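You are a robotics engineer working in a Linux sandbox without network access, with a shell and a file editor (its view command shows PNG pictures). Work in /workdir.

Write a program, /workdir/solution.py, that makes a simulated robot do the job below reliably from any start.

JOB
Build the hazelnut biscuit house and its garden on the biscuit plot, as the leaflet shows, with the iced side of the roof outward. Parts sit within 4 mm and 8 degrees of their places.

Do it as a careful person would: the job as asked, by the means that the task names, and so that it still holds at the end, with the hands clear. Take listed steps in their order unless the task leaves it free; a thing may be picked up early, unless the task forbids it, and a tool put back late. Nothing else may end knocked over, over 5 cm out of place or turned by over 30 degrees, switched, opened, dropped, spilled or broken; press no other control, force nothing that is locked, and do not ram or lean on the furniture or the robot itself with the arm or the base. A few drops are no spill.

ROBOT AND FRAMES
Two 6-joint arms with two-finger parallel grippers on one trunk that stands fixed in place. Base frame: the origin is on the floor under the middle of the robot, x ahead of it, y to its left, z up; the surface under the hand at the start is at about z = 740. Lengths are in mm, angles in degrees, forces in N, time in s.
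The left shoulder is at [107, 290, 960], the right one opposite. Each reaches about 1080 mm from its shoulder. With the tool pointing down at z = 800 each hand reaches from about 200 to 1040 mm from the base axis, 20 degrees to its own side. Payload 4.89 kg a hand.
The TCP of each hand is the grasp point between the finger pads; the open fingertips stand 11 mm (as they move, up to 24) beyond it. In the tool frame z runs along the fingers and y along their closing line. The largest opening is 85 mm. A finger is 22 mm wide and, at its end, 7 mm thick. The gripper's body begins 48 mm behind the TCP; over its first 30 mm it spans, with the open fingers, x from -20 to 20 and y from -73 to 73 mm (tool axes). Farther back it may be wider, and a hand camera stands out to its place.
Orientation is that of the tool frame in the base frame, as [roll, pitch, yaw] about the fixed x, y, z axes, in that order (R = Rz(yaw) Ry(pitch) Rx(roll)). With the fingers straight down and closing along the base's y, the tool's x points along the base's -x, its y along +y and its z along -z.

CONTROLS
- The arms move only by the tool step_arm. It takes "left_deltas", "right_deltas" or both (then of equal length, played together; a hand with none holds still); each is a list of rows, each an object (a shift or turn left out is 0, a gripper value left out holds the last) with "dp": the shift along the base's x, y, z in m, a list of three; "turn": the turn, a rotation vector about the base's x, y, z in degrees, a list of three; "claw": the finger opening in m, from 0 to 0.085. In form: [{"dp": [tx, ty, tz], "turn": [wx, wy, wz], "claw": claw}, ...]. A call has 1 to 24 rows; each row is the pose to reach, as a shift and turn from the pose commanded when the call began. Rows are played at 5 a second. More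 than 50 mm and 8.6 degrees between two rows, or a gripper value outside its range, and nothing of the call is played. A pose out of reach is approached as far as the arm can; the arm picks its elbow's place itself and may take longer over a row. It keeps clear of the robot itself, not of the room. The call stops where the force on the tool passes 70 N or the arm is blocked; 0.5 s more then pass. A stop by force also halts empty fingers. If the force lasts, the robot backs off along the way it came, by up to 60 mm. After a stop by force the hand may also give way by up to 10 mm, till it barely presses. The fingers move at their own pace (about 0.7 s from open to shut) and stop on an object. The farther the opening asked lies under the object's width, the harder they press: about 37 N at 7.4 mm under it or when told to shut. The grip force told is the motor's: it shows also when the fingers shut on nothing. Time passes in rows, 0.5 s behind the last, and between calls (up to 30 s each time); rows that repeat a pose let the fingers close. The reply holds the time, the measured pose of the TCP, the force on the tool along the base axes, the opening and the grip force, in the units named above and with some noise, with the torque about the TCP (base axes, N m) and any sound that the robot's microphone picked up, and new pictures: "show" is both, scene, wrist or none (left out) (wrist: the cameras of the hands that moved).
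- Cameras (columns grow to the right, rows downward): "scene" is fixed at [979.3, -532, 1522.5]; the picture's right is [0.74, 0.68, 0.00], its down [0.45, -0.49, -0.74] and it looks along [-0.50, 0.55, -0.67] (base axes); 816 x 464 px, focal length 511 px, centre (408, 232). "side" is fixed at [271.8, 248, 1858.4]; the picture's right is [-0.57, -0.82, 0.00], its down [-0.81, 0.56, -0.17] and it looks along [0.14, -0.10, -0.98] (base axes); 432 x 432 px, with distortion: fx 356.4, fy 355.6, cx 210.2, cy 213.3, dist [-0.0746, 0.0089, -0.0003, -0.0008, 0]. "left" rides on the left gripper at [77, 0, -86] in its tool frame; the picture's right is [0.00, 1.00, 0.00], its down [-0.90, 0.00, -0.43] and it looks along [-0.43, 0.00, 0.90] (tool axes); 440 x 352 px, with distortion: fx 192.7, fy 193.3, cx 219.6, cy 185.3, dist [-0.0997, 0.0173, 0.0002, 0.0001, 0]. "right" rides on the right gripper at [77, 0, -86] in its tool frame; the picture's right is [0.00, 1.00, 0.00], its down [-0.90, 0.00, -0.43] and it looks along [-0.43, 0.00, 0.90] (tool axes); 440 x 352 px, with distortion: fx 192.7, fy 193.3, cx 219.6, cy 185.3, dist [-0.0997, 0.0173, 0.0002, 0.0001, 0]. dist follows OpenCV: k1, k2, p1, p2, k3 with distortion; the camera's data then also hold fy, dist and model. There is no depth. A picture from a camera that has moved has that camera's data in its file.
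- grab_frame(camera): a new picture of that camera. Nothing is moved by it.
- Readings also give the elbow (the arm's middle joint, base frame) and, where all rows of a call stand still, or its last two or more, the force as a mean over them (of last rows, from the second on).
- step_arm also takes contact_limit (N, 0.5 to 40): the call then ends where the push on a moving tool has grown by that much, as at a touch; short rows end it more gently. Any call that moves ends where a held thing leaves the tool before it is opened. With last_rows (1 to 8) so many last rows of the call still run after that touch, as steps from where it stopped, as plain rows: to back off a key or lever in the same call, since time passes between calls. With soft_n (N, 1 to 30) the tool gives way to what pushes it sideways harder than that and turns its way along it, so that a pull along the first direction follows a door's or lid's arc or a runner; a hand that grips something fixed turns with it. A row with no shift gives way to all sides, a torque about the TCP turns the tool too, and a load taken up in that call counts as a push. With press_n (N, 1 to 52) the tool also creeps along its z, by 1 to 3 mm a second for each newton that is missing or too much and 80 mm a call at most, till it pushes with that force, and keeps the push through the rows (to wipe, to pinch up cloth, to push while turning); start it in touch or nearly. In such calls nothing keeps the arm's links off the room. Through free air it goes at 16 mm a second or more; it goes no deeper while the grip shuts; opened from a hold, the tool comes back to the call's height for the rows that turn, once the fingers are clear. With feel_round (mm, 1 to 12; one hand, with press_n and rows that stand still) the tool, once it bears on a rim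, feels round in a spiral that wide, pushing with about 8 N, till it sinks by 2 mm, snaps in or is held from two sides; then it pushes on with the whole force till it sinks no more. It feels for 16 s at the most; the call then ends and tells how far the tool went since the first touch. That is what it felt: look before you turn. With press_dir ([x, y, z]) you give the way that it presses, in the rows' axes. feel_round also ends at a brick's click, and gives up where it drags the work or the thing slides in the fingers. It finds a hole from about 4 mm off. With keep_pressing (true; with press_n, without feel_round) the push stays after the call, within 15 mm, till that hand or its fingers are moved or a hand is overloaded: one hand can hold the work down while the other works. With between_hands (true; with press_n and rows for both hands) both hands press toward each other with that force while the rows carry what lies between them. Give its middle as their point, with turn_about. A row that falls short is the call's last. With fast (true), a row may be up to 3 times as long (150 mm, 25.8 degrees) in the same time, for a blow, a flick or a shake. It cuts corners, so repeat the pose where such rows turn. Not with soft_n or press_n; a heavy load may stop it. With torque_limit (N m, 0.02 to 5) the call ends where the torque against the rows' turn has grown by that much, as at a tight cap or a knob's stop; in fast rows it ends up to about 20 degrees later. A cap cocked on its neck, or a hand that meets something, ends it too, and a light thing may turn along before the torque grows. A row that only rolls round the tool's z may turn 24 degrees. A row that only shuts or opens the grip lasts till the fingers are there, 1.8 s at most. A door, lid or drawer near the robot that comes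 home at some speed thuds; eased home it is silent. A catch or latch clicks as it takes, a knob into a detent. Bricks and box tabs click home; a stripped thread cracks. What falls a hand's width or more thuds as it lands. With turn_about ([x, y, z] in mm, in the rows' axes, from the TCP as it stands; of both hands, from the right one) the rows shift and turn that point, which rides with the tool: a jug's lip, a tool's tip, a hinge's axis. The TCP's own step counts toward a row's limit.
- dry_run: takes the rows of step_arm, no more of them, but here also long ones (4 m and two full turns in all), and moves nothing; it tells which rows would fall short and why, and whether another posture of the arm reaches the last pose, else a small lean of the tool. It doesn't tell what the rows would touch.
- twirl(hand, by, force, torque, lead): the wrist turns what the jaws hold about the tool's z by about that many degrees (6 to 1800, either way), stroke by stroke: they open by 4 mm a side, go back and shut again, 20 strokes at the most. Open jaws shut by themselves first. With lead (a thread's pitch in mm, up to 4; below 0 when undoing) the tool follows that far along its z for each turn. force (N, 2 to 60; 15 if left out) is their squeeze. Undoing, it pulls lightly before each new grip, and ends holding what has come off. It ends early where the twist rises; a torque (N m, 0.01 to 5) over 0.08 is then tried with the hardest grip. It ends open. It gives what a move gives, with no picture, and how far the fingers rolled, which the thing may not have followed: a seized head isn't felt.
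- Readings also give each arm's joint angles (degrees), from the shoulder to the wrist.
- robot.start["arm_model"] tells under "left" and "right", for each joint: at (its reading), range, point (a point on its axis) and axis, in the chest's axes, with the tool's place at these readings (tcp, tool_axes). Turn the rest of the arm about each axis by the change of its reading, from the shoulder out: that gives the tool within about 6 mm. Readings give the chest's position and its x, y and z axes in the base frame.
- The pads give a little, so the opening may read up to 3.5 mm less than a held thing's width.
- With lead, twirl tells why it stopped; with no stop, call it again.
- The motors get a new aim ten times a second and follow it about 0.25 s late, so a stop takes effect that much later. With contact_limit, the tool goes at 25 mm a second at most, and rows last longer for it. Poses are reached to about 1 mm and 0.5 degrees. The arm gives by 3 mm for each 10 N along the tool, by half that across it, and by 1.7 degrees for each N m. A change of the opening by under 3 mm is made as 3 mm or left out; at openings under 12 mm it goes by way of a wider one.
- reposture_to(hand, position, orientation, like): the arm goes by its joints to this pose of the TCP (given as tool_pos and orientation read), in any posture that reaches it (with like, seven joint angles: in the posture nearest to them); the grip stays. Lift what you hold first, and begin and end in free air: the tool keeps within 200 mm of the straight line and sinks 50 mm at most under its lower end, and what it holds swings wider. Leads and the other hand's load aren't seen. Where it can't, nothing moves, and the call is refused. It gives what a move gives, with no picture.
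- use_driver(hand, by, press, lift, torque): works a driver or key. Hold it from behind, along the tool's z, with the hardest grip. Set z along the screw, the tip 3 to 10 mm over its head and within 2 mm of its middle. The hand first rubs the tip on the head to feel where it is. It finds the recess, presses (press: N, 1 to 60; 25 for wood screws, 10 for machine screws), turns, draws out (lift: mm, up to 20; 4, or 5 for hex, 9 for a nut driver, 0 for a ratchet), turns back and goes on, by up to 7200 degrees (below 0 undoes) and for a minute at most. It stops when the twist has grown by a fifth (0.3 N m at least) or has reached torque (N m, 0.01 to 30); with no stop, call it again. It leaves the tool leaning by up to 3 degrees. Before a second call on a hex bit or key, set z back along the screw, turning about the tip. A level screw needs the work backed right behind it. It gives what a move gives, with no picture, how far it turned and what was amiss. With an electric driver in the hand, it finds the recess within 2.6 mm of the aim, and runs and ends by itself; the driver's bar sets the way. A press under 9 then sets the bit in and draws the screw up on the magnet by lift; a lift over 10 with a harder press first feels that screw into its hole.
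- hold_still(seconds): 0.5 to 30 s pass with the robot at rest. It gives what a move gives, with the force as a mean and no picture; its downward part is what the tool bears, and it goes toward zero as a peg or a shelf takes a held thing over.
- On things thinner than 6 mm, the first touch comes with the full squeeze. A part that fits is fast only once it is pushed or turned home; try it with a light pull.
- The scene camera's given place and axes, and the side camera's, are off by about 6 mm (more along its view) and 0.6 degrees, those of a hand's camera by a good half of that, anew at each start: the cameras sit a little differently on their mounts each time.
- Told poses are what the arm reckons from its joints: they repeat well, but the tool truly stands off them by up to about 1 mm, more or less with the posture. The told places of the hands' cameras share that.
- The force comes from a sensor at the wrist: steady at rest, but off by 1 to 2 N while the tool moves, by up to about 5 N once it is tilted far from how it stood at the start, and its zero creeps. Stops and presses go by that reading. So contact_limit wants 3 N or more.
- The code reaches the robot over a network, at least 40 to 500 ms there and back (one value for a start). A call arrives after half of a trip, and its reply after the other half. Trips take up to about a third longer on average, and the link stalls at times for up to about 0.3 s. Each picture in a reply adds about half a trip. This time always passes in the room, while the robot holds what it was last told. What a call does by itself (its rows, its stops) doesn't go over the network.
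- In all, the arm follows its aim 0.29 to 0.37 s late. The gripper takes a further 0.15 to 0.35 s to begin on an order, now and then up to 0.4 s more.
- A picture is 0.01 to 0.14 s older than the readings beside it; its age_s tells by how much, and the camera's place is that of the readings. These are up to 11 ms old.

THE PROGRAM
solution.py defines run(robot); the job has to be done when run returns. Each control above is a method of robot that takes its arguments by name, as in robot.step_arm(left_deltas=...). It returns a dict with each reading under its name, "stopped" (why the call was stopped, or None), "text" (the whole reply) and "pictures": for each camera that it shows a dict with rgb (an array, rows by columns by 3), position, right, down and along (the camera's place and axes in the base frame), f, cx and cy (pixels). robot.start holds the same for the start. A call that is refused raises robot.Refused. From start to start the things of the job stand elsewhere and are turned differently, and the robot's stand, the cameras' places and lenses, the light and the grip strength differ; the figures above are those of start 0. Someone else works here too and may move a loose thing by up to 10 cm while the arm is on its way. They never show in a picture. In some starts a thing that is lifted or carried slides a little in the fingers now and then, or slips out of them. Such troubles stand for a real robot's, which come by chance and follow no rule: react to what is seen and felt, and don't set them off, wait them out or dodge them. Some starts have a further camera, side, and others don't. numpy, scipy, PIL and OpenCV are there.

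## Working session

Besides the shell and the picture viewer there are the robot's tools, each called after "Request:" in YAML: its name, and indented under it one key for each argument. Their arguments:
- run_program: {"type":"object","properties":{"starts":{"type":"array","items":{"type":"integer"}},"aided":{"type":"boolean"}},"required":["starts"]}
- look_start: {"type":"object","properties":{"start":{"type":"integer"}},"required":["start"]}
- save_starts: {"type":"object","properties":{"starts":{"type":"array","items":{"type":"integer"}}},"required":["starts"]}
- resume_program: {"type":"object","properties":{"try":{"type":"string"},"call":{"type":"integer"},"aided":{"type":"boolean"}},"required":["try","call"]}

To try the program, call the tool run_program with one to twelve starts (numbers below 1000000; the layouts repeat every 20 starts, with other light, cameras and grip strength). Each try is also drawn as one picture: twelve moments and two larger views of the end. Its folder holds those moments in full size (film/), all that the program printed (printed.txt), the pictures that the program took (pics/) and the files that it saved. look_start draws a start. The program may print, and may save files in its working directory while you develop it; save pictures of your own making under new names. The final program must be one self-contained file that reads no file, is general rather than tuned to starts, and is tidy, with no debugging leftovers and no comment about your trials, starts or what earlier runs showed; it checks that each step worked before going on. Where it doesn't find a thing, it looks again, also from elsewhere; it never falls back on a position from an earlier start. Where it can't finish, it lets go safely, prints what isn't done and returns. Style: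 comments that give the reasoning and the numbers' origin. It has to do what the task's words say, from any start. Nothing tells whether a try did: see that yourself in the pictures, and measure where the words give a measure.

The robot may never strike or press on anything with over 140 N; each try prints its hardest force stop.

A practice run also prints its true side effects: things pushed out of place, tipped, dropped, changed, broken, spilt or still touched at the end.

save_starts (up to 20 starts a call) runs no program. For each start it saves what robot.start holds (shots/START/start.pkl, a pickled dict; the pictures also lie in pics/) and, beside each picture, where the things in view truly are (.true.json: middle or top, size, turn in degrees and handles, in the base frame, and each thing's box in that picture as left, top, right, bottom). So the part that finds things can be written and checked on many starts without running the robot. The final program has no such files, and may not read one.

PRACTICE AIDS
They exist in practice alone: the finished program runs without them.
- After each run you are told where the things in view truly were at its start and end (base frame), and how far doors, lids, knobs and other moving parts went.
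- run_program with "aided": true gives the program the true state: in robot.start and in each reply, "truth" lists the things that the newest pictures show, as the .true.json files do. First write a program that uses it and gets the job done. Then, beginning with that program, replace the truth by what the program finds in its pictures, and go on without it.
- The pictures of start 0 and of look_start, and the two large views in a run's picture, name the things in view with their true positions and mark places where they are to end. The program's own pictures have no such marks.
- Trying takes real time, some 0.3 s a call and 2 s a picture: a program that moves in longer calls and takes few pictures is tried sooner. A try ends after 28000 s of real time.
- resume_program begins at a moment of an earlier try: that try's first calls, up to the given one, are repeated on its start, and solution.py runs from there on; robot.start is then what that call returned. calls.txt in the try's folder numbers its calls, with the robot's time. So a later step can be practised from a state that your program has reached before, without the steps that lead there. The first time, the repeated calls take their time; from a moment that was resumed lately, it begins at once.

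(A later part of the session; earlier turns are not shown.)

View /workdir/v/a.png

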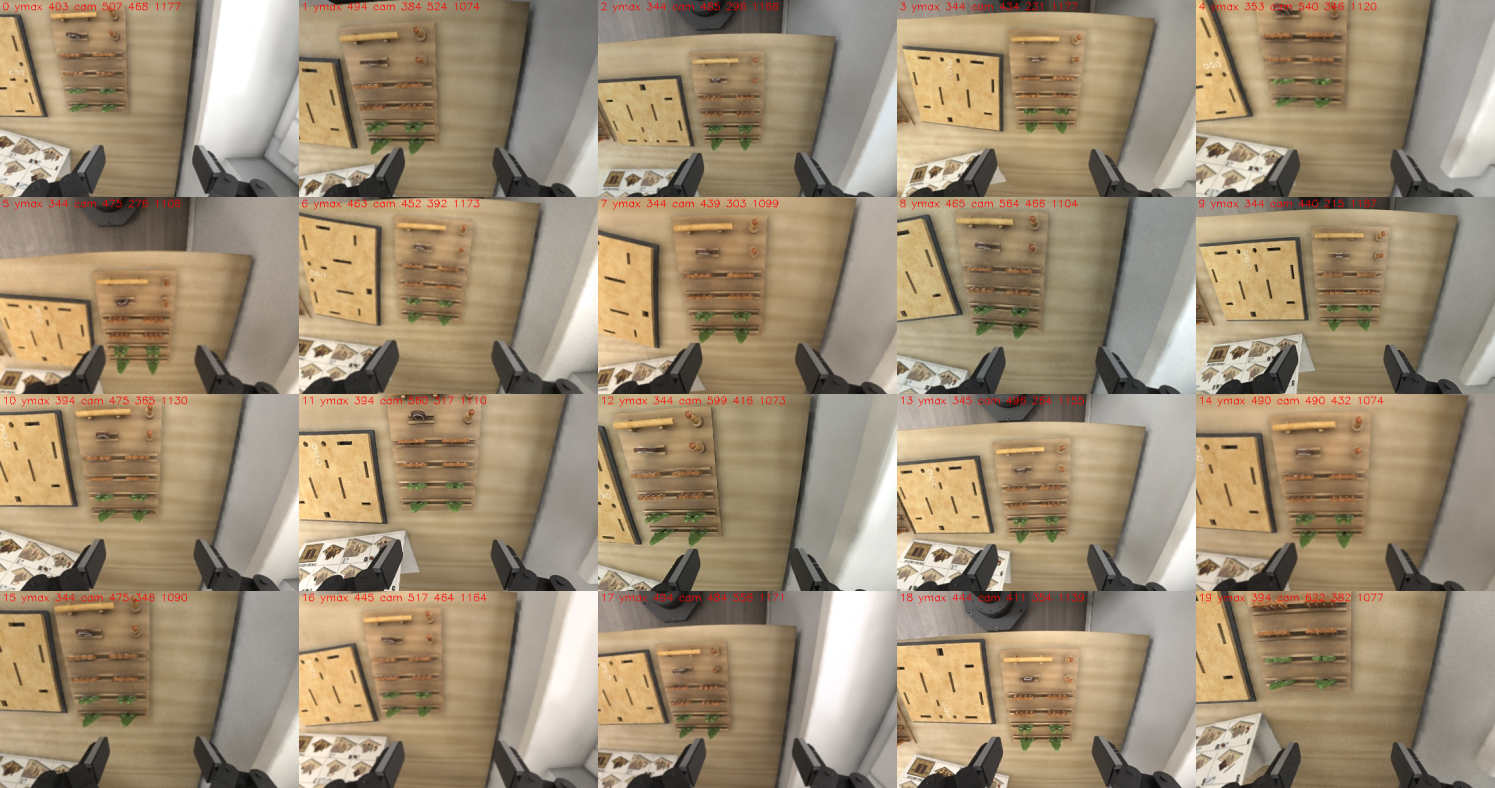

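```bash
cd /workdir/dev; wc -l parts/*.py; cat parts/10_geo.py parts/20_see.py parts/25_fit.py
```

```text
   267 parts/10_geo.py
   118 parts/20_see.py
   152 parts/25_fit.py
   116 parts/30_world.py
   222 parts/40_arm.py
   306 parts/50_plan.py
    96 parts/60_scene.py
   140 parts/65_search.py
    62 parts/70_move.py
   244 parts/75_look.py
   153 parts/78_choose.py
   258 parts/80_build.py
  2134 total
import collections
import functools
import itertools

import cv2
import numpy as np
from scipy.ndimage import maximum_filter
from scipy.spatial.distance import cdist
from scipy.spatial.transform import Rotation

# ----------------------------------------------------------------------------- frames

UP = np.array([0, 0, 1.0])


def frame(position=(0, 0, 0), axes=None):
    pose = np.eye(4)
    pose[:3, 3] = position
    if axes is not None:
        pose[:3, :3] = axes
    return pose


def shift(x=0.0, y=0.0, z=0.0):
    return frame((x, y, z))


def turn(x=0.0, y=0.0, z=0.0):
    """The frame of a rotation vector in degrees."""
    return frame(axes=cv2.Rodrigues(np.radians([x, y, z]).astype(float))[0])


def nudge(step):
    """The frame of a six-vector: shift, then rotation vector."""
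    return shift(*step[:3]) @ turn(*step[3:])


def inverse(pose):
    return frame(-pose[:3, 3] @ pose[:3, :3], pose[:3, :3].T)


def carry(pose, points):
    return np.asarray(points, float) @ pose[:3, :3].T + pose[:3, 3]


def between(start, goal):
    """Shift and rotation vector, along the outer axes, that take one pose to another."""
    spin = Rotation.from_matrix(goal[:3, :3] @ start[:3, :3].T).as_rotvec(degrees=True)
    return goal[:3, 3] - start[:3, 3], spin


def moved(pose, by, spin=(0, 0, 0)):
    return frame(pose[:3, 3] + by, turn(*spin)[:3, :3] @ pose[:3, :3])


def levelled(pose, height):
    return shift(*pose[:2, 3], height) @ turn(z=np.degrees(np.arctan2(pose[1, 0], pose[0, 0])))


def unit(vectors):
    return vectors / np.maximum(np.linalg.norm(vectors, axis=-1, keepdims=True), 1e-9)


def grid(*axes):
    return np.stack(np.meshgrid(*axes, indexing="ij"), -1).reshape(-1, len(axes)).astype(float)


def span(limit, step):
    count = int(round(limit / step))
    return np.arange(-count, count + 1) * step


def lookup(image, points):
    """Bilinear samples of an image at (column, row) points of any shape."""
    flat = np.asarray(points, np.float32).reshape(-1, 2)
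    padded = np.vstack([flat, np.zeros((1024 - len(flat) % 1024, 2), np.float32)])
    values = cv2.remap(image, padded.reshape(-1, 1024, 2), None, cv2.INTER_LINEAR,
                       borderMode=cv2.BORDER_REPLICATE)
    return values.reshape(len(padded), -1)[:len(flat)].reshape(points.shape[:-1] + image.shape[2:])


# ----------------------------------------------------------------------------- shapes

PANEL = np.array([[1, 0, 0], [0, 0, -1], [0, 1, 0]], float)    # outline in x-z, thickness along y


class Shape:
    """A prism: an outline with holes, drawn out from `low` to `high`."""

    MARGIN = 40

    def __init__(self, loops, low, high, colour=None, axes=np.eye(3), pitch=3.0):
        self.colour, self.low, self.high, self.axes = colour, low, high, axes
        self.loops = []
        for index, loop in enumerate(loops):
            loop = np.array(loop, float)
            anticlockwise = cv2.contourArea(loop.astype(np.float32), True) > 0
            self.loops.append(loop if anticlockwise == (index == 0) else loop[::-1])
        self.starts = np.vstack(self.loops)
        self.sides = np.vstack([np.roll(loop, -1, 0) - loop for loop in self.loops])
        self.least = np.append(self.starts.min(0), low)
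        self.most = np.append(self.starts.max(0), high)
        self.centre = axes @ (self.least + self.most) / 2
        self.radius = np.linalg.norm(self.most - self.least) / 2
        self._make_field()
        self._make_edges(pitch)

    def _make_field(self):
        """Signed distance to the outline, in half millimetre cells."""
        self.corner = self.least[:2] - self.MARGIN
        size = np.ceil((self.most[:2] + self.MARGIN - self.corner) * 2).astype(int)
        mask = np.zeros(size[::-1], np.uint8)
        cv2.fillPoly(mask, [np.round((loop - self.corner) * 32).astype(np.int32) for loop in self.loops],
                     1, shift=4)
        outside, inside = (cv2.distanceTransform(m, cv2.DIST_L2, 5) for m in (1 - mask, mask))
        self.field = np.where(mask > 0, 1 - inside, outside).astype(np.float32) / 2

    def _make_edges(self, pitch):
        """Points along all edges, each with its direction and the normals of its two faces."""
        def stations(length):
            count = max(1, round(length / pitch))
            return (np.arange(count) + 0.5) / count

        up, rows = np.array([0, 0, 1.0]), []
        for loop in self.loops:
            sides = np.roll(loop, -1, 0) - loop
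            normals = unit(np.c_[sides[:, 1], -sides[:, 0], np.zeros(len(loop))])
            for start, side, normal, before in zip(loop, sides, normals, np.roll(normals, 1, 0)):
                for share in stations(np.linalg.norm(side)):
                    for height, face in ((self.low, -up), (self.high, up)):
                        rows.append([[*(start + share * side), height], unit(np.append(side, 0)), face, normal])
                if np.cross(before, normal)[2] > 0.05:
                    for share in stations(self.high - self.low):
                        rows.append([[*start, self.low + share * (self.high - self.low)], up, before, normal])
        self.points, self.tangents, self.normals_a, self.normals_b = np.swapaxes(rows, 0, 1) @ self.axes.T
        flat = grid(*(a + stations(b - a) * (b - a) for a, b in zip(self.least[:2], self.most[:2])))
        flat = flat[self.outline_distance(flat) < -1]
        levels = self.low + stations((self.high - self.low) / 2.5) * (self.high - self.low)
        self.core = np.vstack([np.c_[flat, np.full(len(flat), z)] for z in levels]) @ self.axes.T

    def outline_distance(self, flat):
        return lookup(self.field, (flat - self.corner) * 2)

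    def distance(self, points):
        """Signed distance to the solid; it levels off at MARGIN."""
        local = points @ self.axes
        across = self.outline_distance(local[..., :2])
        along = np.maximum(self.low - local[..., 2], local[..., 2] - self.high)
        return (np.hypot(np.maximum(across, 0), np.maximum(along, 0))
                + np.minimum(np.maximum(across, along), 0))

    def ray_hits(self, origin, rays):
        """How far each ray runs till it meets the solid, inf where it misses."""
        origin, rays = origin @ self.axes, rays @ self.axes
        depth = np.full(len(rays), np.inf)
        with np.errstate(divide="ignore", invalid="ignore"):
            a, b = ((bound - origin)[:, None] / rays.T.copy() for bound in (self.least, self.most))
            enter, leave = np.minimum(a, b), np.maximum(a, b)
            near = np.flatnonzero(np.maximum(enter.max(0), 0) < leave.min(0))
            if not len(near):
                return depth
            rays, enter, leave = rays[near, :2], enter[2, near], leave[2, near]
            on_cap = self.outline_distance(origin[:2] + np.clip(enter, -1e4, 1e4)[:, None] * rays) < 0
            gap = self.starts - origin[:2]
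            skew = rays[:, :1] * self.sides[:, 1] - rays[:, 1:] * self.sides[:, 0]
            run = (gap[:, 0] * self.sides[:, 1] - gap[:, 1] * self.sides[:, 0]) / skew
            share = (gap[:, 0] * rays[:, 1:] - gap[:, 1] * rays[:, :1]) / skew
            on_side = (share >= 0) & (share <= 1) & (run >= np.maximum(enter, 0)[:, None]) & (run <= leave[:, None])
        depth[near] = np.where(on_cap & (enter > 0), enter, np.where(on_side, run, np.inf).min(1))
        return depth


def box(x, y, width, height):
    return [(x + a * width / 2, y + b * height / 2) for a, b in ((-1, -1), (1, -1), (1, 1), (-1, 1))]


def arc(x, y, radius, degrees):
    return [(x + radius * np.cos(a), y + radius * np.sin(a)) for a in np.radians(degrees)]


def ring(x, y, radius, corners=16):
    return arc(x, y, radius, (np.arange(corners) + 0.5) * 360 / corners)


def panel(right_half, colour, holes=()):
    """A symmetric biscuit panel, 7 mm thick, from the right half of its outline."""
    left_half = [(-x, z) for x, z in right_half[::-1] if x > 0]
    return Shape([list(right_half) + left_half, *holes], -3.5, 3.5, colour, PANEL)


def ball(radius, colour):
    """A sphere's edge points, about a prism that it encloses."""
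    shape = Shape([ring(0, 0, 0.7 * radius)], -0.7 * radius, 0.7 * radius, colour)
    normals, others = unit(np.random.default_rng(0).normal(size=(2, 160, 3)))
    shape.points, shape.tangents = radius * normals, unit(np.cross(normals, others))
    aside = 0.25 * np.cross(shape.tangents, normals)
    shape.normals_a, shape.normals_b = unit(normals + aside), unit(normals - aside)
    return shape


def tab(half):
    return [(half - 2, -9), (half, -7), (half, 0)]


# Sizes as measured in rectified hand camera pictures.  A part's z = 0 is the level at which
# it stands on the biscuit (for the roof its middle, for a crown the foot's level).
GABLE = [(41.9, 0), (43.9, 2), (43.9, 34), (52.1, 34), (52.1, 2), (54.1, 0), (64, 0), (64, 56), (40.6, 79.4),
         (47.7, 86.5), (47.7, 89.3), (40.3, 96.7), (37.5, 96.7), (30.4, 89.6), (0, 120)]
ARCH = np.linspace(0, 75, 6)
SHAPES = {
    "wall": panel(tab(30) + [(62, 0), (62, 65), (52.1, 65), (50.1, 63), (50.1, 33.5), (41.9, 33.5), (41.9, 63),
                             (39.9, 65)], "orange"),
    "doorway gable": panel([(0, 47)] + arc(0, 33, 14, ARCH[::-1]) + [(14, 0)] + GABLE, "orange"),
    "window gable": panel(GABLE, "orange", [ring(0, 64.5, 12.5, 12)]),
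    "door": panel(tab(10) + [(14, 0)] + arc(0, 31, 14, ARCH) + [(0, 45)], "dark"),
    "roof": panel([(68, -48.5), (68, 48.5)], "dark", [box(x, 0, 8.8, 16) for x in (-46, 46)]),
    "foot": panel(tab(13) + [(26, 0), (26, 3), (17, 21.5), (21, 21.5), (11.5, 46), (6, 46), (4, 44), (4, 23)],
                  "green"),
    "crown": panel([(4, 24), (4, 2), (6, 0), (26, 0), (26, 3), (17.5, 22), (21.5, 22), (12, 46), (15, 46),
                    (2, 76)], "green"),
    "fence": panel(tab(20) + [(30, 0), (30, 25), (22.5, 32), (15, 25), (7.5, 32), (0, 25)], "orange"),
    "post": Shape([ring(0, 0, 6)], -9, 47, "golden"),
    "roll": Shape([ring(0, 0, 6)], -64, 64, "golden"),
    "chimney": Shape([box(0, 0, 18, 18)], -9, 121, "pale"),
}
STICK, BALL = Shape([ring(0, 0, 6)], -9, 36, "golden"), ball(6, "orange")
SLOTS = [(-48, 15, 8, 61), (48, 15, 8, 61), (-112, 60, 27, 8), (112, 60, 27, 8), (32, 100, 19, 19),
         (-132, -35, 8, 41), (132, -35, 8, 41), (-85, -100, 41, 8), (85, -100, 41, 8), (-20, -51, 8, 21)]
BISCUIT = Shape([box(0, 0, 300, 240)] + [box(*slot) for slot in SLOTS]
                + [ring(x, -100, 7, 8) for x in (-26, 26)], -10, 0, "biscuit", pitch=4.0)
BOARD = Shape([box(0, 0, 320, 260)], -20, -10, pitch=8.0)


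class Body:
    def __init__(self, kind, shape, pose):
        self.kind, self.shape, self.pose = kind, shape, pose

    def at(self, pose):
        return Body(self.kind, self.shape, pose)

    @property
    def centre(self):
        return carry(self.pose, self.shape.centre)

    def distance(self, points):
        return self.shape.distance(carry(inverse(self.pose), points))


def part(kind, pose):
    return Body(kind, SHAPES[kind], pose)


def pieces(bodies):
    """The bodies as a camera sees them: a gate post is a stick with a ball on it."""
    return [piece for body in bodies for piece in (
        [Body("stick", STICK, body.pose), Body("ball", BALL, body.pose @ shift(z=41))]
        if body.kind == "post" else [body])]


def first_hits(bodies, origin, rays):
    """For each ray the distance to the nearest body, and that body's index (-1 for none)."""
    depths = [np.full(len(rays), 1e9)]
    for body in bodies:
        back = inverse(body.pose)
        depths.append(body.shape.ray_hits(carry(back, origin), rays @ back[:3, :3].T))
    return np.min(depths, 0), np.argmin(depths, 0) - 1


# ----------------------------------------------------------------------------- the gripper

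def gripper_boxes(opening):
    """The hand as boxes (least corner, most corner) in the tool frame.

    The jaws swing on links, so the tips come 13 mm forward as they shut.  The widths were
    measured in pictures of one hand taken by the other.
    """
    half, tip = opening / 2, fingertip(opening)
    boxes = [((-20, -45, -75), (20, 45, -48)), ((-38, -42, -150), (38, 42, -75)),
             ((-57, -18, -122), (-30, 18, -83)), ((38, -22, -116), (100, 22, -83))]
    knuckle = min(half + 31, 68)
    for x, inner, outer, back, front in (
            (11, half, half + 7, 38, 0), (7.5, half, half + 14, 40, 6),
            (15, half + 4, half + 22, 47, 38), (16, half + 4, knuckle + 3, 58, 44),
            (19, 6, (knuckle + 70) / 2 + 3, 72, 58), (19.5, 6, 68, 100, 72)):
        for a, b in ((inner, outer), (-outer, -inner)):
            boxes.append(((-x, a, tip - back), (x, b, tip - front)))
    return np.array(boxes, float)


@functools.lru_cache(None)
def gripper_shapes(opening):
    return [Shape([box(*(least + most)[:2] / 2, *(most - least)[:2])], least[2], most[2], pitch=6.0)
            for least, most in gripper_boxes(opening)]


def fingertip(opening):
    """How far the tips stand beyond the TCP: 11 mm open, 24.5 mm shut, along the links' arc."""
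    return float(np.interp(opening, [0, 12, 30, 50, 70, 85], [24.5, 24.5, 23.3, 20.5, 15.8, 11]))


# ----------------------------------------------------------------------------- pictures

class View:
    """A picture with its camera; `mount` is the correction found for the camera's told pose."""

    def __init__(self, picture, mount=np.eye(4), hands=(), tint=(0.0, 0.0)):
        self.rgb = np.asarray(picture["rgb"], np.float32)
        self.told = frame(picture["position"], np.array([picture[k] for k in ("right", "down", "along")], float).T)
        self.mount, self.tint = mount, tint
        self.focal = np.array([picture["f"], picture.get("fy", picture["f"])], float)
        self.middle = np.array([picture["cx"], picture["cy"]], float)
        self.distortion = np.array(picture.get("dist", [0] * 5), float)
        self.maps = {}
        self.clear = self._mask(hands)

    @property
    def pose(self):
        return self.told @ self.mount

    def project(self, points, camera=None):
        local = carry(inverse(self.pose if camera is None else camera), points)
        flat = np.clip(local[..., :2] / np.maximum(local[..., 2:], 1e-3), -3, 3)
        x, y = flat[..., 0], flat[..., 1]
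        r2 = x * x + y * y
        k1, k2, p1, p2, _ = self.distortion
        skew = np.stack([2 * p1 * x * y + p2 * (r2 + 2 * x * x), p1 * (r2 + 2 * y * y) + 2 * p2 * x * y], -1)
        near = np.minimum(r2, 3.0)                  # the lens model holds only inside the picture
        return (flat * (1 + k1 * near + k2 * near * near)[..., None] + skew) * self.focal + self.middle

    def trace(self, bodies):
        """For every second pixel, the distance to the body that it should show and that body's index."""
        rows, columns = (np.arange(0, size, 2) for size in self.clear.shape)
        pixels = np.ascontiguousarray(grid(rows, columns)[:, None, ::-1])
        lens = np.array([[self.focal[0], 0, self.middle[0]], [0, self.focal[1], self.middle[1]], [0, 0, 1]])
        flat = cv2.undistortPoints(pixels, lens, self.distortion)[:, 0]
        rays = unit(np.c_[flat, np.ones(len(flat))]) @ self.pose[:3, :3].T
        return (a.reshape(len(rows), -1) for a in first_hits(bodies, self.pose[:3, 3], rays))

    def hues(self):
        """Log red/green, log blue/green and log brightness, each about 0 on the table's wood."""
        logs = np.log(cv2.GaussianBlur(self.rgb, (0, 0), 0.6) + 8)
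        green = logs[..., 1]
        return (logs[..., 0] - green - 0.125 - self.tint[0], logs[..., 2] - green + 0.24 - self.tint[1],
                green - np.percentile(green[self.clear > 0], 70))

    def likeness(self, colour):
        """For each pixel, from 0 to 1, how well it fits a kind of biscuit.

        All the wood lies on the line red = -blue / 2, lit or shaded.  Orange and chocolate
        lie 0.12 and 0.17 to its red side, green far to the other, and the golden rods are
        0.24 less blue than the table.  The pale wafer differs from wood in brightness alone.
        """
        if not self.maps:
            red, blue, light = self.hues()
            off_wood = red + blue / 2

            def ramp(value, zero, one):
                return np.clip((value - zero) / (one - zero), 0, 1)

            self.maps = {
                "biscuit": ramp(light, -1.3, 0.0),
                "orange": ramp(off_wood, 0.02, 0.09) * ramp(red, 0.07, 0.19) * ramp(blue, 0.0, -0.12),
                "dark": ramp(off_wood, 0.03, 0.11) * ramp(blue, -0.12, -0.02) * ramp(light, -0.1, -0.5),
                "green": ramp(off_wood, -0.12, -0.36),
                "golden": ramp(blue, -0.08, -0.24) * ramp(off_wood, 0.1, 0.03) * ramp(red, -0.1, -0.02)
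                          * ramp(light, -1.0, -0.6),
                "pale": ramp(light, -0.6, 0.3) * ramp(blue, -0.14, -0.06)}
            # White lines of icing, 2 mm wide, belong to the biscuit on both sides of them.
            white = cv2.dilate(ramp(blue, 0.0, 0.08) * ramp(light, -0.8, -0.45), np.ones((3, 3)))
            white = np.maximum(white, ramp(abs(off_wood), 0.04, 0.08))
            for name in ("orange", "dark", "green"):
                closed = cv2.morphologyEx(self.maps[name], cv2.MORPH_CLOSE, np.ones((7, 7)))
                self.maps[name] = np.maximum(self.maps[name], np.minimum(closed, white))
        return self.maps[colour]

    def _mask(self, hands):
        """1 where the picture shows the room, 0 on the hands and on the rim."""
        mask = np.zeros(self.rgb.shape[:2], np.uint8)
        for tool, opening in hands:
            for least, most in np.delete(gripper_boxes(opening), [1, 2, 3], 0):     # those lie behind the camera
                corners = self.project(carry(tool, grid(*zip(least, most))))
                cv2.fillConvexPoly(mask, cv2.convexHull(np.round(corners).astype(np.int32)), 1)
        mask[[0, -1]] = mask[:, [0, -1]] = 1
        return 1 - cv2.dilate(mask, np.ones((7, 7), np.uint8)).astype(np.float32)


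FAINT = ("golden", "pale")      # too like the plot or the wood to go by colour alone: any edge counts


class Outline:
    """The edge points of a body that a view shows, in the body's frame.

    A part counts with its silhouette only, since its faces differ little in shade; the
    plot counts with all rims of its top, since its slots are dark from every side.
    """

    def __init__(self, view, body, others):
        shape, eye = body.shape, view.pose[:3, 3]
        sight = carry(inverse(body.pose), eye) - shape.points
        is_plot = shape is BISCUIT
        if is_plot:
            keep, outward = shape.normals_a[:, 2] > 0.5, shape.normals_b
        else:
            keep = (shape.normals_a * sight).sum(1) * (shape.normals_b * sight).sum(1) < 0
            outward = shape.normals_a + shape.normals_b
        points, tangents, outward, sight = (a[keep] for a in (shape.points, shape.tangents, outward, sight))
        aside = unit(np.cross(tangents, sight))
        aside *= np.sign((aside * outward).sum(1))[:, None]
        depth = np.linalg.norm(sight, axis=1)
        aside *= depth[:, None] / view.focal[0]                     # about one pixel

        pixels = view.project(carry(body.pose, points))
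        along = view.project(carry(body.pose, points + tangents)) - pixels
        normals = unit(along[:, ::-1] * [1, -1])
        normals *= np.sign(((view.project(carry(body.pose, points + aside)) - pixels) * normals).sum(1))[:, None]
        keep = lookup(view.clear, pixels) > 0.9

        bodies = [Body("board", BOARD, body.pose) if is_plot else body] + others
        hues = np.array([b.shape.colour for b in bodies] + [None], object)
        inner_depth, _ = first_hits(others, eye, unit(carry(body.pose, points - aside) - eye))
        outer_depth, outer = first_hits(bodies, eye, unit(carry(body.pose, points + 2 * aside) - eye))
        keep &= np.minimum(inner_depth, outer_depth) > depth - 2
        if is_plot:                                 # only against the dark board is a rim sharp
            keep &= np.array([b.shape is BOARD for b in bodies] + [False])[outer]
        else:
            # The shadows between the racks' rails look like biscuit, so edges there are left out.
            keep &= (hues[outer] != shape.colour) & (hues[outer] != "rail")
        self.view, self.body = view, body
        self.points, self.normals = points[keep], normals[keep]
        # Points crowd on foreshortened edges; under 3 pixels apart they tell the same.
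        self.weights = np.minimum(np.linalg.norm(along[keep], axis=1), 1.0)

    def contrast(self, poses):
        """For each pose of the body, how much more the inside is like it than the outside."""
        likeness = self.view.likeness(self.body.shape.colour)
        pixels = self.view.project(self.points @ np.swapaxes(poses[:, :3, :3], 1, 2) + poses[:, None, :3, 3])
        step = 1.5 * self.normals
        score = lookup(likeness, pixels - step) - lookup(likeness, pixels + step)
        if self.body.shape.colour in FAINT:
            jump = lookup(self.view.rgb, pixels - step) - lookup(self.view.rgb, pixels + step)
            score = score / 2 + np.minimum(np.linalg.norm(jump, axis=-1) / 80, 0.5)
        return score @ self.weights

    def find(self, pixels, reach):
        """The edge next to each pixel, along its normal, and whether there is one."""
        steps = span(reach + 2, 0.5)
        spots = pixels[:, None] + self.normals[:, None] * steps[:, None]
        sideways = self.normals[:, None, ::-1] * [1, -1]
        colours = sum(lookup(self.view.rgb, spots + k * sideways) for k in (-0.7, 0, 0.7)) / 3
        like = lookup(self.view.likeness(self.body.shape.colour), spots)
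        strength = np.linalg.norm(colours[:, 2:] + np.roll(colours, -1, 1)[:, 2:]
                                  - colours[:, :-2] - np.roll(colours, 1, 1)[:, :-2], axis=2)[:, 2:-2] / 3
        before, here, after = strength[:, :-2], strength[:, 1:-1], strength[:, 2:]
        falls = (like[:, :-6] - like[:, 6:])[:, 1:-1]
        if self.body.shape.colour in FAINT:
            falls = np.maximum(falls, 0) + 0.3
        merit = ((here >= before) & (here > after) & (here > 5) & (falls > 0.15)) * falls * np.sqrt(here)
        merit = merit * np.exp(-0.5 * (steps[4:-4] / reach) ** 2)
        rows, best = np.arange(len(pixels)), merit.argmax(1)
        a, b, c = before[rows, best], here[rows, best], after[rows, best]
        offset = steps[4:-4][best] + 0.25 * np.clip((a - c) / np.minimum(a - 2 * b + c, -1e-6), -1, 1)
        return pixels + self.normals * offset[:, None], merit[rows, best] > 0


class Fit:
    """Moves a rigid group of bodies till their edges lie on those in the views."""

    def __init__(self, views, bodies, others=(), about=None):
        self.views, self.first = views, pieces(bodies)
        self.others = pieces([b for b in others if b not in bodies])
        self.about = frame(bodies[0].centre, bodies[0].pose[:3, :3]) if about is None else about
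        self.step = np.zeros(12)                    # of the group about `about`, of the camera
        self.support = self.seen = 0.0

    def change(self, step=None):
        return self.about @ nudge((self.step if step is None else step)[:6]) @ inverse(self.about)

    @property
    def pose(self):
        return self.change() @ self.first[0].pose

    def outlines(self):
        bodies = [b.at(self.change() @ b.pose) for b in self.first]
        return [(old, Outline(view, new, [b for b in bodies if b is not new] + self.others))
                for view in self.views for old, new in zip(self.first, bodies)]

    def search(self, *ranges):
        """Tries every step of a grid (six lists of values) and takes the best."""
        steps = self.step[:6] + grid(*ranges)
        changes = np.tile(np.eye(4), (len(steps), 1, 1))
        changes[:, :3, :3] = Rotation.from_rotvec(steps[:, 3:], degrees=True).as_matrix()
        changes[:, :3, 3] = steps[:, :3]
        changes = self.about @ changes @ inverse(self.about)
        scores = sum(outline.contrast(changes @ body.pose) for body, outline in self.outlines())
        self.step[:6] = steps[np.argmax(scores)]
        return self

    def refine(self, spread, reaches=(3, 2, 1.5), mount=(0,) * 6):
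        """Robust least squares; `spread` is how far each of the six steps may be off, 0 holds it.

        Afterwards `seen` is the length of outline in view, in points, and `support` the share
        of it that has an edge within a pixel.
        """
        spread = np.array([*spread, *mount], float)
        free, prior = np.flatnonzero(spread), self.step.copy()
        for reach in reaches:
            outlines = [(body, outline) for body, outline in self.outlines() if len(outline.points)]
            if not outlines:
                self.support = self.seen = 0.0
                return self

            def pixels(step):
                change, camera = self.change(step), nudge(step[6:])
                return [o.view.project(carry(change @ body.pose, o.points), o.view.pose @ camera)
                        for body, o in outlines]

            edges, found = (np.concatenate(a) for a in zip(
                *(o.find(p, reach) for (_, o), p in zip(outlines, pixels(self.step)))))
            normals, weights = (np.concatenate(a) for a in zip(*((o.normals, o.weights) for _, o in outlines)))

            def misses(step):
                return ((np.concatenate(pixels(step)) - edges) * normals).sum(1)

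            miss = misses(self.step)
            slopes = np.array([(misses(self.step + 0.05 * np.eye(12)[k]) - miss) / 0.05 for k in free])
            slopes, update = slopes.reshape(len(free), len(miss)), np.zeros(len(free))
            for scale in np.array([1.0, 0.6, 0.4, 0.3, 0.25]) * reach:
                # Neighbouring points share their errors, so each counts as good to one pixel only.
                trust = slopes * weights * found / (1 + ((miss + update @ slopes) / scale) ** 2) ** 2
                stiffness = 1 / spread[free] ** 2
                update = np.linalg.solve(trust @ slopes.T + np.diag(stiffness),
                                         stiffness * (prior - self.step)[free] - trust @ miss)
            self.step[free] += update
            self.seen = weights.sum()
            self.support = weights @ (found & (abs(miss + update @ slopes) < 1.0)) / self.seen
        return self
```

```bash
cd /workdir/dev; cat parts/30_world.py parts/40_arm.py
```

```text
# ----------------------------------------------------------------------------- the kit

def rails(x, y, length):
    return [Shape([box(x + side * 7, y, 5, length)], 0, 8, "rail", pitch=5.0) for side in (-1, 1)]


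def in_row(x, y, z):
    return shift(x, y, z) @ turn(z=-90)


# A rack's frame lies on its floor, 8 mm over the table, with x across its rows.  Each rack
# is listed as the parts that it is packed with and the wood that it is made of.
RACKS = [
    ([("wall", in_row(-127.5, 0, 9)), ("wall", in_row(-76.5, 0, 9)),
      ("roof", in_row(-25.5, 0, 48.5)), ("roof", in_row(25.5, 0, 48.5)),
      ("doorway gable", in_row(76.5, 0, 0)), ("window gable", in_row(127.5, 0, 0)),
      ("chimney", in_row(100, -100, 9))],
     [Shape([box(0, -24, 306, 212)], -8, 0, pitch=8.0), Shape([ring(100, -100, 18, 8)], 0, 10, "rail", pitch=5.0)]
     + [rail for x in np.arange(-127.5, 128, 51) for rail in rails(x, 0, 140)]),
    ([("roll", shift(-127.5, -30, 16) @ turn(90)), ("door", in_row(-76.5, -30, 9)),
      ("post", in_row(-127.5, 80, 9)), ("post", in_row(-76.5, 80, 9))]
     + [(kind, in_row(x, y, z)) for y in (-50, 50)
        for kind, x, z in (("fence", -25.5, 9), ("fence", 25.5, 9), ("foot", 76.5, 9), ("crown", 127.5, 0))],
     [Shape([box(0, 0, 306, 218)], -8, 0, pitch=8.0)] + rails(-76.5, -30, 60)
     + [Shape([ring(x, 80, 12, 8)], 0, 10, "rail", pitch=5.0) for x in (-127.5, -76.5)]
     + [Shape([box(-127.5, y, 20, 8)], 0, 14, "rail", pitch=5.0) for y in (-65, 5)]
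     + [rail for x in np.arange(-25.5, 128, 51) for rail in rails(x, 0, 200)])]


# ----------------------------------------------------------------------------- finding things

def sweep(views, pattern, height, area, headings, count=4):
    """The best poses of a pattern that stands level at a height, over all places and headings.

    The pattern is a list of (colour, points, weight).  Each colour's likeness is mapped onto
    level grids, so that the score of all places at once is a sum of shifted slices.
    """
    cell, pad = 4.0, 56
    xs, ys = (np.arange(low - pad * cell, high + pad * cell, cell) for low, high in area)
    flat, layers = grid(xs, ys), {}

    def layer(colour, level):
        if (colour, level) not in layers:
            total, seen = 0.0, 0.0
            for view in views:
                pixels = view.project(np.c_[flat, np.full(len(flat), height + level)])
                clear = lookup(view.clear, pixels)
                total, seen = total + clear * lookup(view.likeness(colour), pixels), seen + clear
            unseen = 0.8 if colour == "biscuit" else 0.0       # the wood is nearly as bright
            mean = (total + 0.05 * unseen) / (seen + 0.05)
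            layers[colour, level] = cv2.blur(mean.reshape(len(xs), len(ys)).astype(np.float32), (2, 2))
        return layers[colour, level]

    best = np.full((len(xs) - 2 * pad, len(ys) - 2 * pad), -np.inf, np.float32)
    heading = np.zeros_like(best)
    for yaw in headings:
        score = np.zeros_like(best)
        for colour, points, weight in pattern:
            total = np.zeros_like(best)
            for x, y, z in carry(turn(z=yaw), points):
                i, j = pad + round(x / cell + 0.5), pad + round(y / cell + 0.5)
                total += layer(colour, 8 * round(z / 8))[i:i + best.shape[0], j:j + best.shape[1]]
            score += total * (weight / len(points))
        heading[score > best] = yaw
        best = np.maximum(best, score)
    peaks = np.argwhere(best == maximum_filter(best, 11))
    peaks = peaks[np.argsort(-best[tuple(peaks.T)])][:count]
    return [shift(xs[pad + i], ys[pad + j], height) @ turn(z=heading[i, j]) for i, j in peaks]


def thinned(points, count):
    return points[np.random.default_rng(0).permutation(len(points))[:count]]


def plot_pattern():
    """Dark in the slots and on the board's rim, bright beside them."""
    flat = grid(span(168, 2), span(138, 2))
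    edge = BISCUIT.outline_distance(flat)
    inside = (abs(flat) < (148, 118)).all(1)
    points = np.c_[flat, np.zeros(len(flat))]
    return [("biscuit", thinned(points[(edge > 2) & inside], 40), -1.0),
            ("biscuit", thinned(points[(abs(edge - 4) < 2) & ~inside], 50), -1.0),
            ("biscuit", thinned(points[abs(edge + 8) < 2], 70), 2.0)]


def parts_pattern(bodies):
    """Each colour where the parts have it, and not in the air over and around them."""
    pattern, bodies = [], pieces(bodies)
    for colour in sorted({body.shape.colour for body in bodies} - set(FAINT)):
        own = [body for body in bodies if body.shape.colour == colour]
        points = np.vstack([thinned(carry(body.pose, body.shape.core), 16) for body in own])
        around = np.vstack([points + (x, y, 0) for x in (-60, 0, 60) for y in (-60, 0, 60)])
        around = around[(np.min([body.distance(around) for body in own], 0) > 35)
                        & (np.linalg.norm(around[:, :2], axis=1) < 215)]
        pattern += [(colour, points, 1.0), (colour, thinned(around, 30), -0.5)]
    return pattern


def locate(views, bodies, pattern, height, near=None):
    """Where a level group of bodies, given in its own frame, stands: (pose, support)."""
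    if near is None:                                # all that the arms reach
        area, headings, flips = ((260, 900), (-640, 640)), span(180, 3), (0, 180)
    else:
        area, flips = [(c - 130, c + 130) for c in near[:2, 3]], (0,)
        headings = np.degrees(np.arctan2(near[1, 0], near[0, 0])) + span(45, 3)
    results = []
    for guess in sweep(views, pattern, height, area, headings):
        for start in (guess @ turn(z=flip) for flip in flips):
            fit = Fit(views, [b.at(start @ b.pose) for b in bodies], about=start)
            fit.search(span(12, 3), span(12, 3), [0], [0], [0], span(4.5, 1.5))
            fit.refine((5, 5, 2, 0, 0, 2), (3, 2))
            results.append((fit.change() @ start, fit.support * min(1.0, fit.seen / 150)))
    pose, support = max(results, key=lambda result: result[1])
    return levelled(pose, height), support


# ----------------------------------------------------------------------------- the arms

DOWN = frame(axes=np.diag([-1.0, 1.0, -1.0]))
CAMERA = frame((77, 0, -86), np.array([[0, 1, 0], [-0.9026, 0, -0.4306], [-0.4306, 0, 0.9026]]).T)
ROW_TIME = 0.2
TURN_SPEED = 40.0       # degrees a second, just under the 8.6 that a row may turn


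class Trouble(Exception):
    """A step went wrong in a way that looking and trying again may mend."""


class Astray(Trouble):
    """A part is no longer where it was believed to be; `body` is that belief."""

    def __init__(self, why, body):
        super().__init__(why)
        self.body = body


def stance_poses(stances):
    """Tool poses of stances: place, lean (a level rotation vector) and heading."""
    stances = np.atleast_2d(stances)
    zero = np.zeros(len(stances))
    spin = (Rotation.from_rotvec(np.c_[stances[:, 3:5], zero], degrees=True)
            * Rotation.from_rotvec(np.c_[zero, zero, stances[:, 5]], degrees=True))
    poses = np.tile(np.eye(4), (len(stances), 1, 1))
    poses[:, :3, :3], poses[:, :3, 3] = spin.as_matrix() @ DOWN[:3, :3], stances[:, :3]
    return poses


def paced(stances, speed):
    """Rows along a line of stances: easing in and out, and slow at bends, which the arm would cut."""
    def lengths(line):
        steps = np.diff(line, axis=0)
        spin = np.linalg.norm(steps[:, 3:5], axis=1) + abs(steps[:, 5])
        return steps, np.maximum(np.linalg.norm(steps[:, :3], axis=1), spin * speed / TURN_SPEED)

    def resampled(line, marks, at):
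        return np.array([np.interp(at, marks, column) for column in line.T]).T

    stances = np.asarray(stances, float)
    run = np.append(0, np.cumsum(lengths(stances)[1] + 1e-6))
    dense = resampled(stances, run, np.linspace(0, run[-1], int(run[-1] / 3) + 3))
    steps, length = lengths(dense)
    heading = steps[:, :3] / np.maximum(length, 1e-6)[:, None]
    bend = np.linalg.norm(np.diff(heading, axis=0), axis=1)
    limit = np.minimum(speed, np.r_[30, 60 / np.maximum(bend, 1e-3), 30])
    run = np.append(0, np.cumsum(length))
    limit = np.sqrt(np.min(limit[None] ** 2 + 2 * 500 * abs(run[:, None] - run[None]), axis=1))
    time = np.append(0, np.cumsum(2 * length / (limit[1:] + limit[:-1]) + 1e-9))
    return list(stance_poses(resampled(dense, time, np.linspace(0, time[-1], int(time[-1] / ROW_TIME) + 2)[1:])))


class Hand:
    """One arm with its gripper and camera.  All moves are reckoned from the measured pose."""

    def __init__(self, robot, side, readings):
        self.robot, self.side, self.readings = robot, side, readings
        self.sign = 1 if side == "left" else -1
        self.mount, self.tint = np.eye(4), (0.0, 0.0)
        self.load = None                            # the held part, posed in the tool frame
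        self.home = None                            # the pose at which it was gripped
        model = robot.start["arm_model"][side]
        self.real = [k for k, axis in enumerate(model["axis"]) if any(axis)]
        self.at, self.ranges, self.pivots, self.axes = (
            np.array(model[key], float)[self.real] for key in ("at", "range", "point", "axis"))
        self.chest = frame(readings["chest position"], np.array(readings["chest axes"], float).T)
        self.tool = frame(model["tcp"], np.array(model["tool_axes"], float).T)

    @property
    def pose(self):
        axes = Rotation.from_euler("xyz", self.readings[self.side + "_orientation"], degrees=True).as_matrix()
        return frame(self.readings[self.side + "_tool_pos"], axes)

    @property
    def opening(self):
        return self.readings[self.side + "_gripper_width"]

    @property
    def squeeze(self):
        return self.readings[self.side + "_gripper_force"]

    @property
    def joints(self):
        return np.array(self.readings[self.side + "_joint angles"], float)[self.real]

    def chain(self, joints):
        """The tool's pose, and a point on each joint's axis with that axis."""
        pose, pivots, axes = self.chest, [], []
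        for pivot, axis, angle in zip(self.pivots, self.axes, joints - self.at):
            pivots.append(carry(pose, pivot))
            axes.append(pose[:3, :3] @ axis)
            spin = turn(*(axis * angle))
            pose = pose @ frame(pivot - spin[:3, :3] @ pivot, spin[:3, :3])
        return pose @ self.tool, np.array(pivots), np.array(axes)

    def solve(self, pose):
        """Joint angles for a pose in the start's posture, or None if they come near a limit."""
        joints = self.at.copy()
        for _ in range(30):
            tool, pivots, axes = self.chain(joints)
            spin = cv2.Rodrigues(pose[:3, :3] @ tool[:3, :3].T)[0].ravel()
            miss = np.append((pose[:3, 3] - tool[:3, 3]) / 300, spin)
            if abs(miss).max() < 0.004:
                joints[5] = (joints[5] + 180) % 360 - 180
                inside = (joints > self.ranges[:, 0] + 2.5).all() and (joints < self.ranges[:, 1] - 2.5).all()
                # The arm is unsteady with the elbow stretched or the wrist's axes in line.
                return joints if inside and joints[2] > 10 and 22 < abs(joints[4]) < 158 else None
            slopes = np.hstack([np.cross(axes, tool[:3, 3] - pivots) / 300, axes]).T
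            step = np.degrees(np.linalg.solve(slopes.T @ slopes + 1e-3 * np.eye(6), slopes.T @ miss))
            joints = joints + step / max(1.0, abs(step[:5]).max() / 25, abs(step[5]) / 60)
        return None

    def strain(self, *poses):
        """0 for poses in easy reach, more as the elbow stretches or the last joint nears its stop."""
        joints = [self.solve(pose) for pose in poses]
        if any(angles is None for angles in joints):
            return np.inf
        return max(max(40 - angles[2], 0) / 4 + max(abs(angles[5]) - 150, 0) / 4 for angles in joints)

    def links(self, joints):
        """Points along the arm from the elbow to the gripper; the links are about 50 mm in radius."""
        tool, pivots, _ = self.chain(joints)
        corners = [*pivots[2:5], pivots[5] - 100 * tool[:3, 2], pivots[5]]
        return np.vstack([np.linspace(a, b, int(np.linalg.norm(b - a) / 35) + 2)
                          for a, b in zip(corners, corners[1:])])

    def bodies(self, pose=None):
        """The hand and what it holds."""
        pose = self.pose if pose is None else pose
        held = [] if self.load is None else [self.load.at(pose @ self.load.pose)]
        return held + [Body("hand", shape, pose) for shape in gripper_shapes(round(self.opening))]

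    def stance(self, pose=None):
        """A pose as a stance, its heading counted so that the last joint stays off its stop."""
        joints = self.joints if pose is None else self.solve(pose)
        if joints is None:
            raise Trouble("out of reach")
        pose = self.pose if pose is None else pose
        axis = np.cross([0, 0, 1], -pose[:3, 2])
        lean = unit(axis) * np.degrees(np.arctan2(np.linalg.norm(axis), -pose[2, 2]))
        level = turn(*-lean) @ pose @ DOWN
        heading, near = np.degrees(np.arctan2(level[1, 0], level[0, 0])), self.sign * (joints[5] - joints[0])
        return np.r_[pose[:3, 3], lean[:2], near + (heading - near + 180) % 360 - 180]

    @property
    def held(self):
        return self.load.at(self.pose @ self.load.pose)

    @property
    def depth(self):
        """How far the held part reaches up between the fingers."""
        points = carry(self.load.pose, self.load.shape.points)
        return fingertip(self.opening) - points[abs(points[:, 0]) < 14, 2].min(initial=20.0)

    def rows(self, poses, claw=None):
        steps = [between(self.pose, pose) for pose in poses]
        grip = {} if claw is None else {"claw": min(float(claw), 85.0) / 1000}
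        return {self.side + "_deltas": [{"dp": (by / 1000).tolist(), "turn": spin.tolist(), **grip}
                                        for by, spin in steps]}

    def gets_through(self, poses):
        """Whether the robot would take these poses without meeting itself."""
        poses = [poses[round(k)] for k in np.linspace(0, len(poses) - 1, min(len(poses), 24))]
        return "fall short" not in self.robot.dry_run(**self.rows(poses))["text"]

    def follow(self, poses, claw=None, **options):
        """Plays rows; False if a touch or an overload ended them."""
        for first in range(0, len(poses), 24):
            try:
                self.readings.update(self.robot.step_arm(**self.rows(poses[first:first + 24], claw), **options))
            except self.robot.Refused as refusal:
                raise Trouble(f"a move was refused ({refusal})") from refusal
            stopped = self.readings["stopped"]
            if self.load is not None and ("left the tool" in str(stopped) or self.squeeze < 0.6):
                body, self.load = self.held, None
                raise Astray(f"the {body.kind} slipped out of the fingers", body)
            if stopped:
                return False
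        return True

    def along(self, stances, speed, claw=None):
        rows = paced(stances, speed)
        if not self.follow(rows + rows[-1:], claw):
            raise Trouble("the arm was stopped on its way")
        if np.linalg.norm(between(self.pose, rows[-1])[0]) > 6:
            raise Trouble("the arm fell short")

    def straight(self, *poses, speed=100.0, claw=None):
        self.along([self.stance()] + [self.stance(pose) for pose in poses], speed, claw)

    def feel(self, *legs, limit=4.0):
        """Goes straight to each (pose, speed) till it touches something; True if it got through untouched.

        A stop takes 0.3 s and the arm pushes back with 3.3 N a millimetre, so each 10 mm/s
        may add 10 N to the limit.
        """
        rows = [self.pose]
        for goal, speed in legs:
            start = rows[-1]
            by, spin = between(start, goal)
            count = int(max(np.linalg.norm(by) / (speed * ROW_TIME), np.linalg.norm(spin) / 2)) + 1
            rows += [moved(start, by * k / count, spin * k / count) for k in range(1, count + 1)]
        return self.follow(rows[1:], contact_limit=limit)

    def fingers(self, claw):
        self.load = None
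        self.follow([self.pose] * 2, claw)

    def view(self, picture=None):
        picture = picture or self.robot.grab_frame(camera=self.side)["pictures"][self.side]
        return View(picture, self.mount, [(self.pose, self.opening)], self.tint)


def viewpoint(target, distance, heading=0.0, lean=(0, 0), above=18.0):
    """The tool pose that has a target in the clear upper part of its camera's picture."""
    pose = stance_poses([0, 0, 0, *lean, heading])[0]
    sight = carry(pose @ CAMERA @ turn(above), [0, 0, distance])
    return moved(pose, np.asarray(target) - sight)
```

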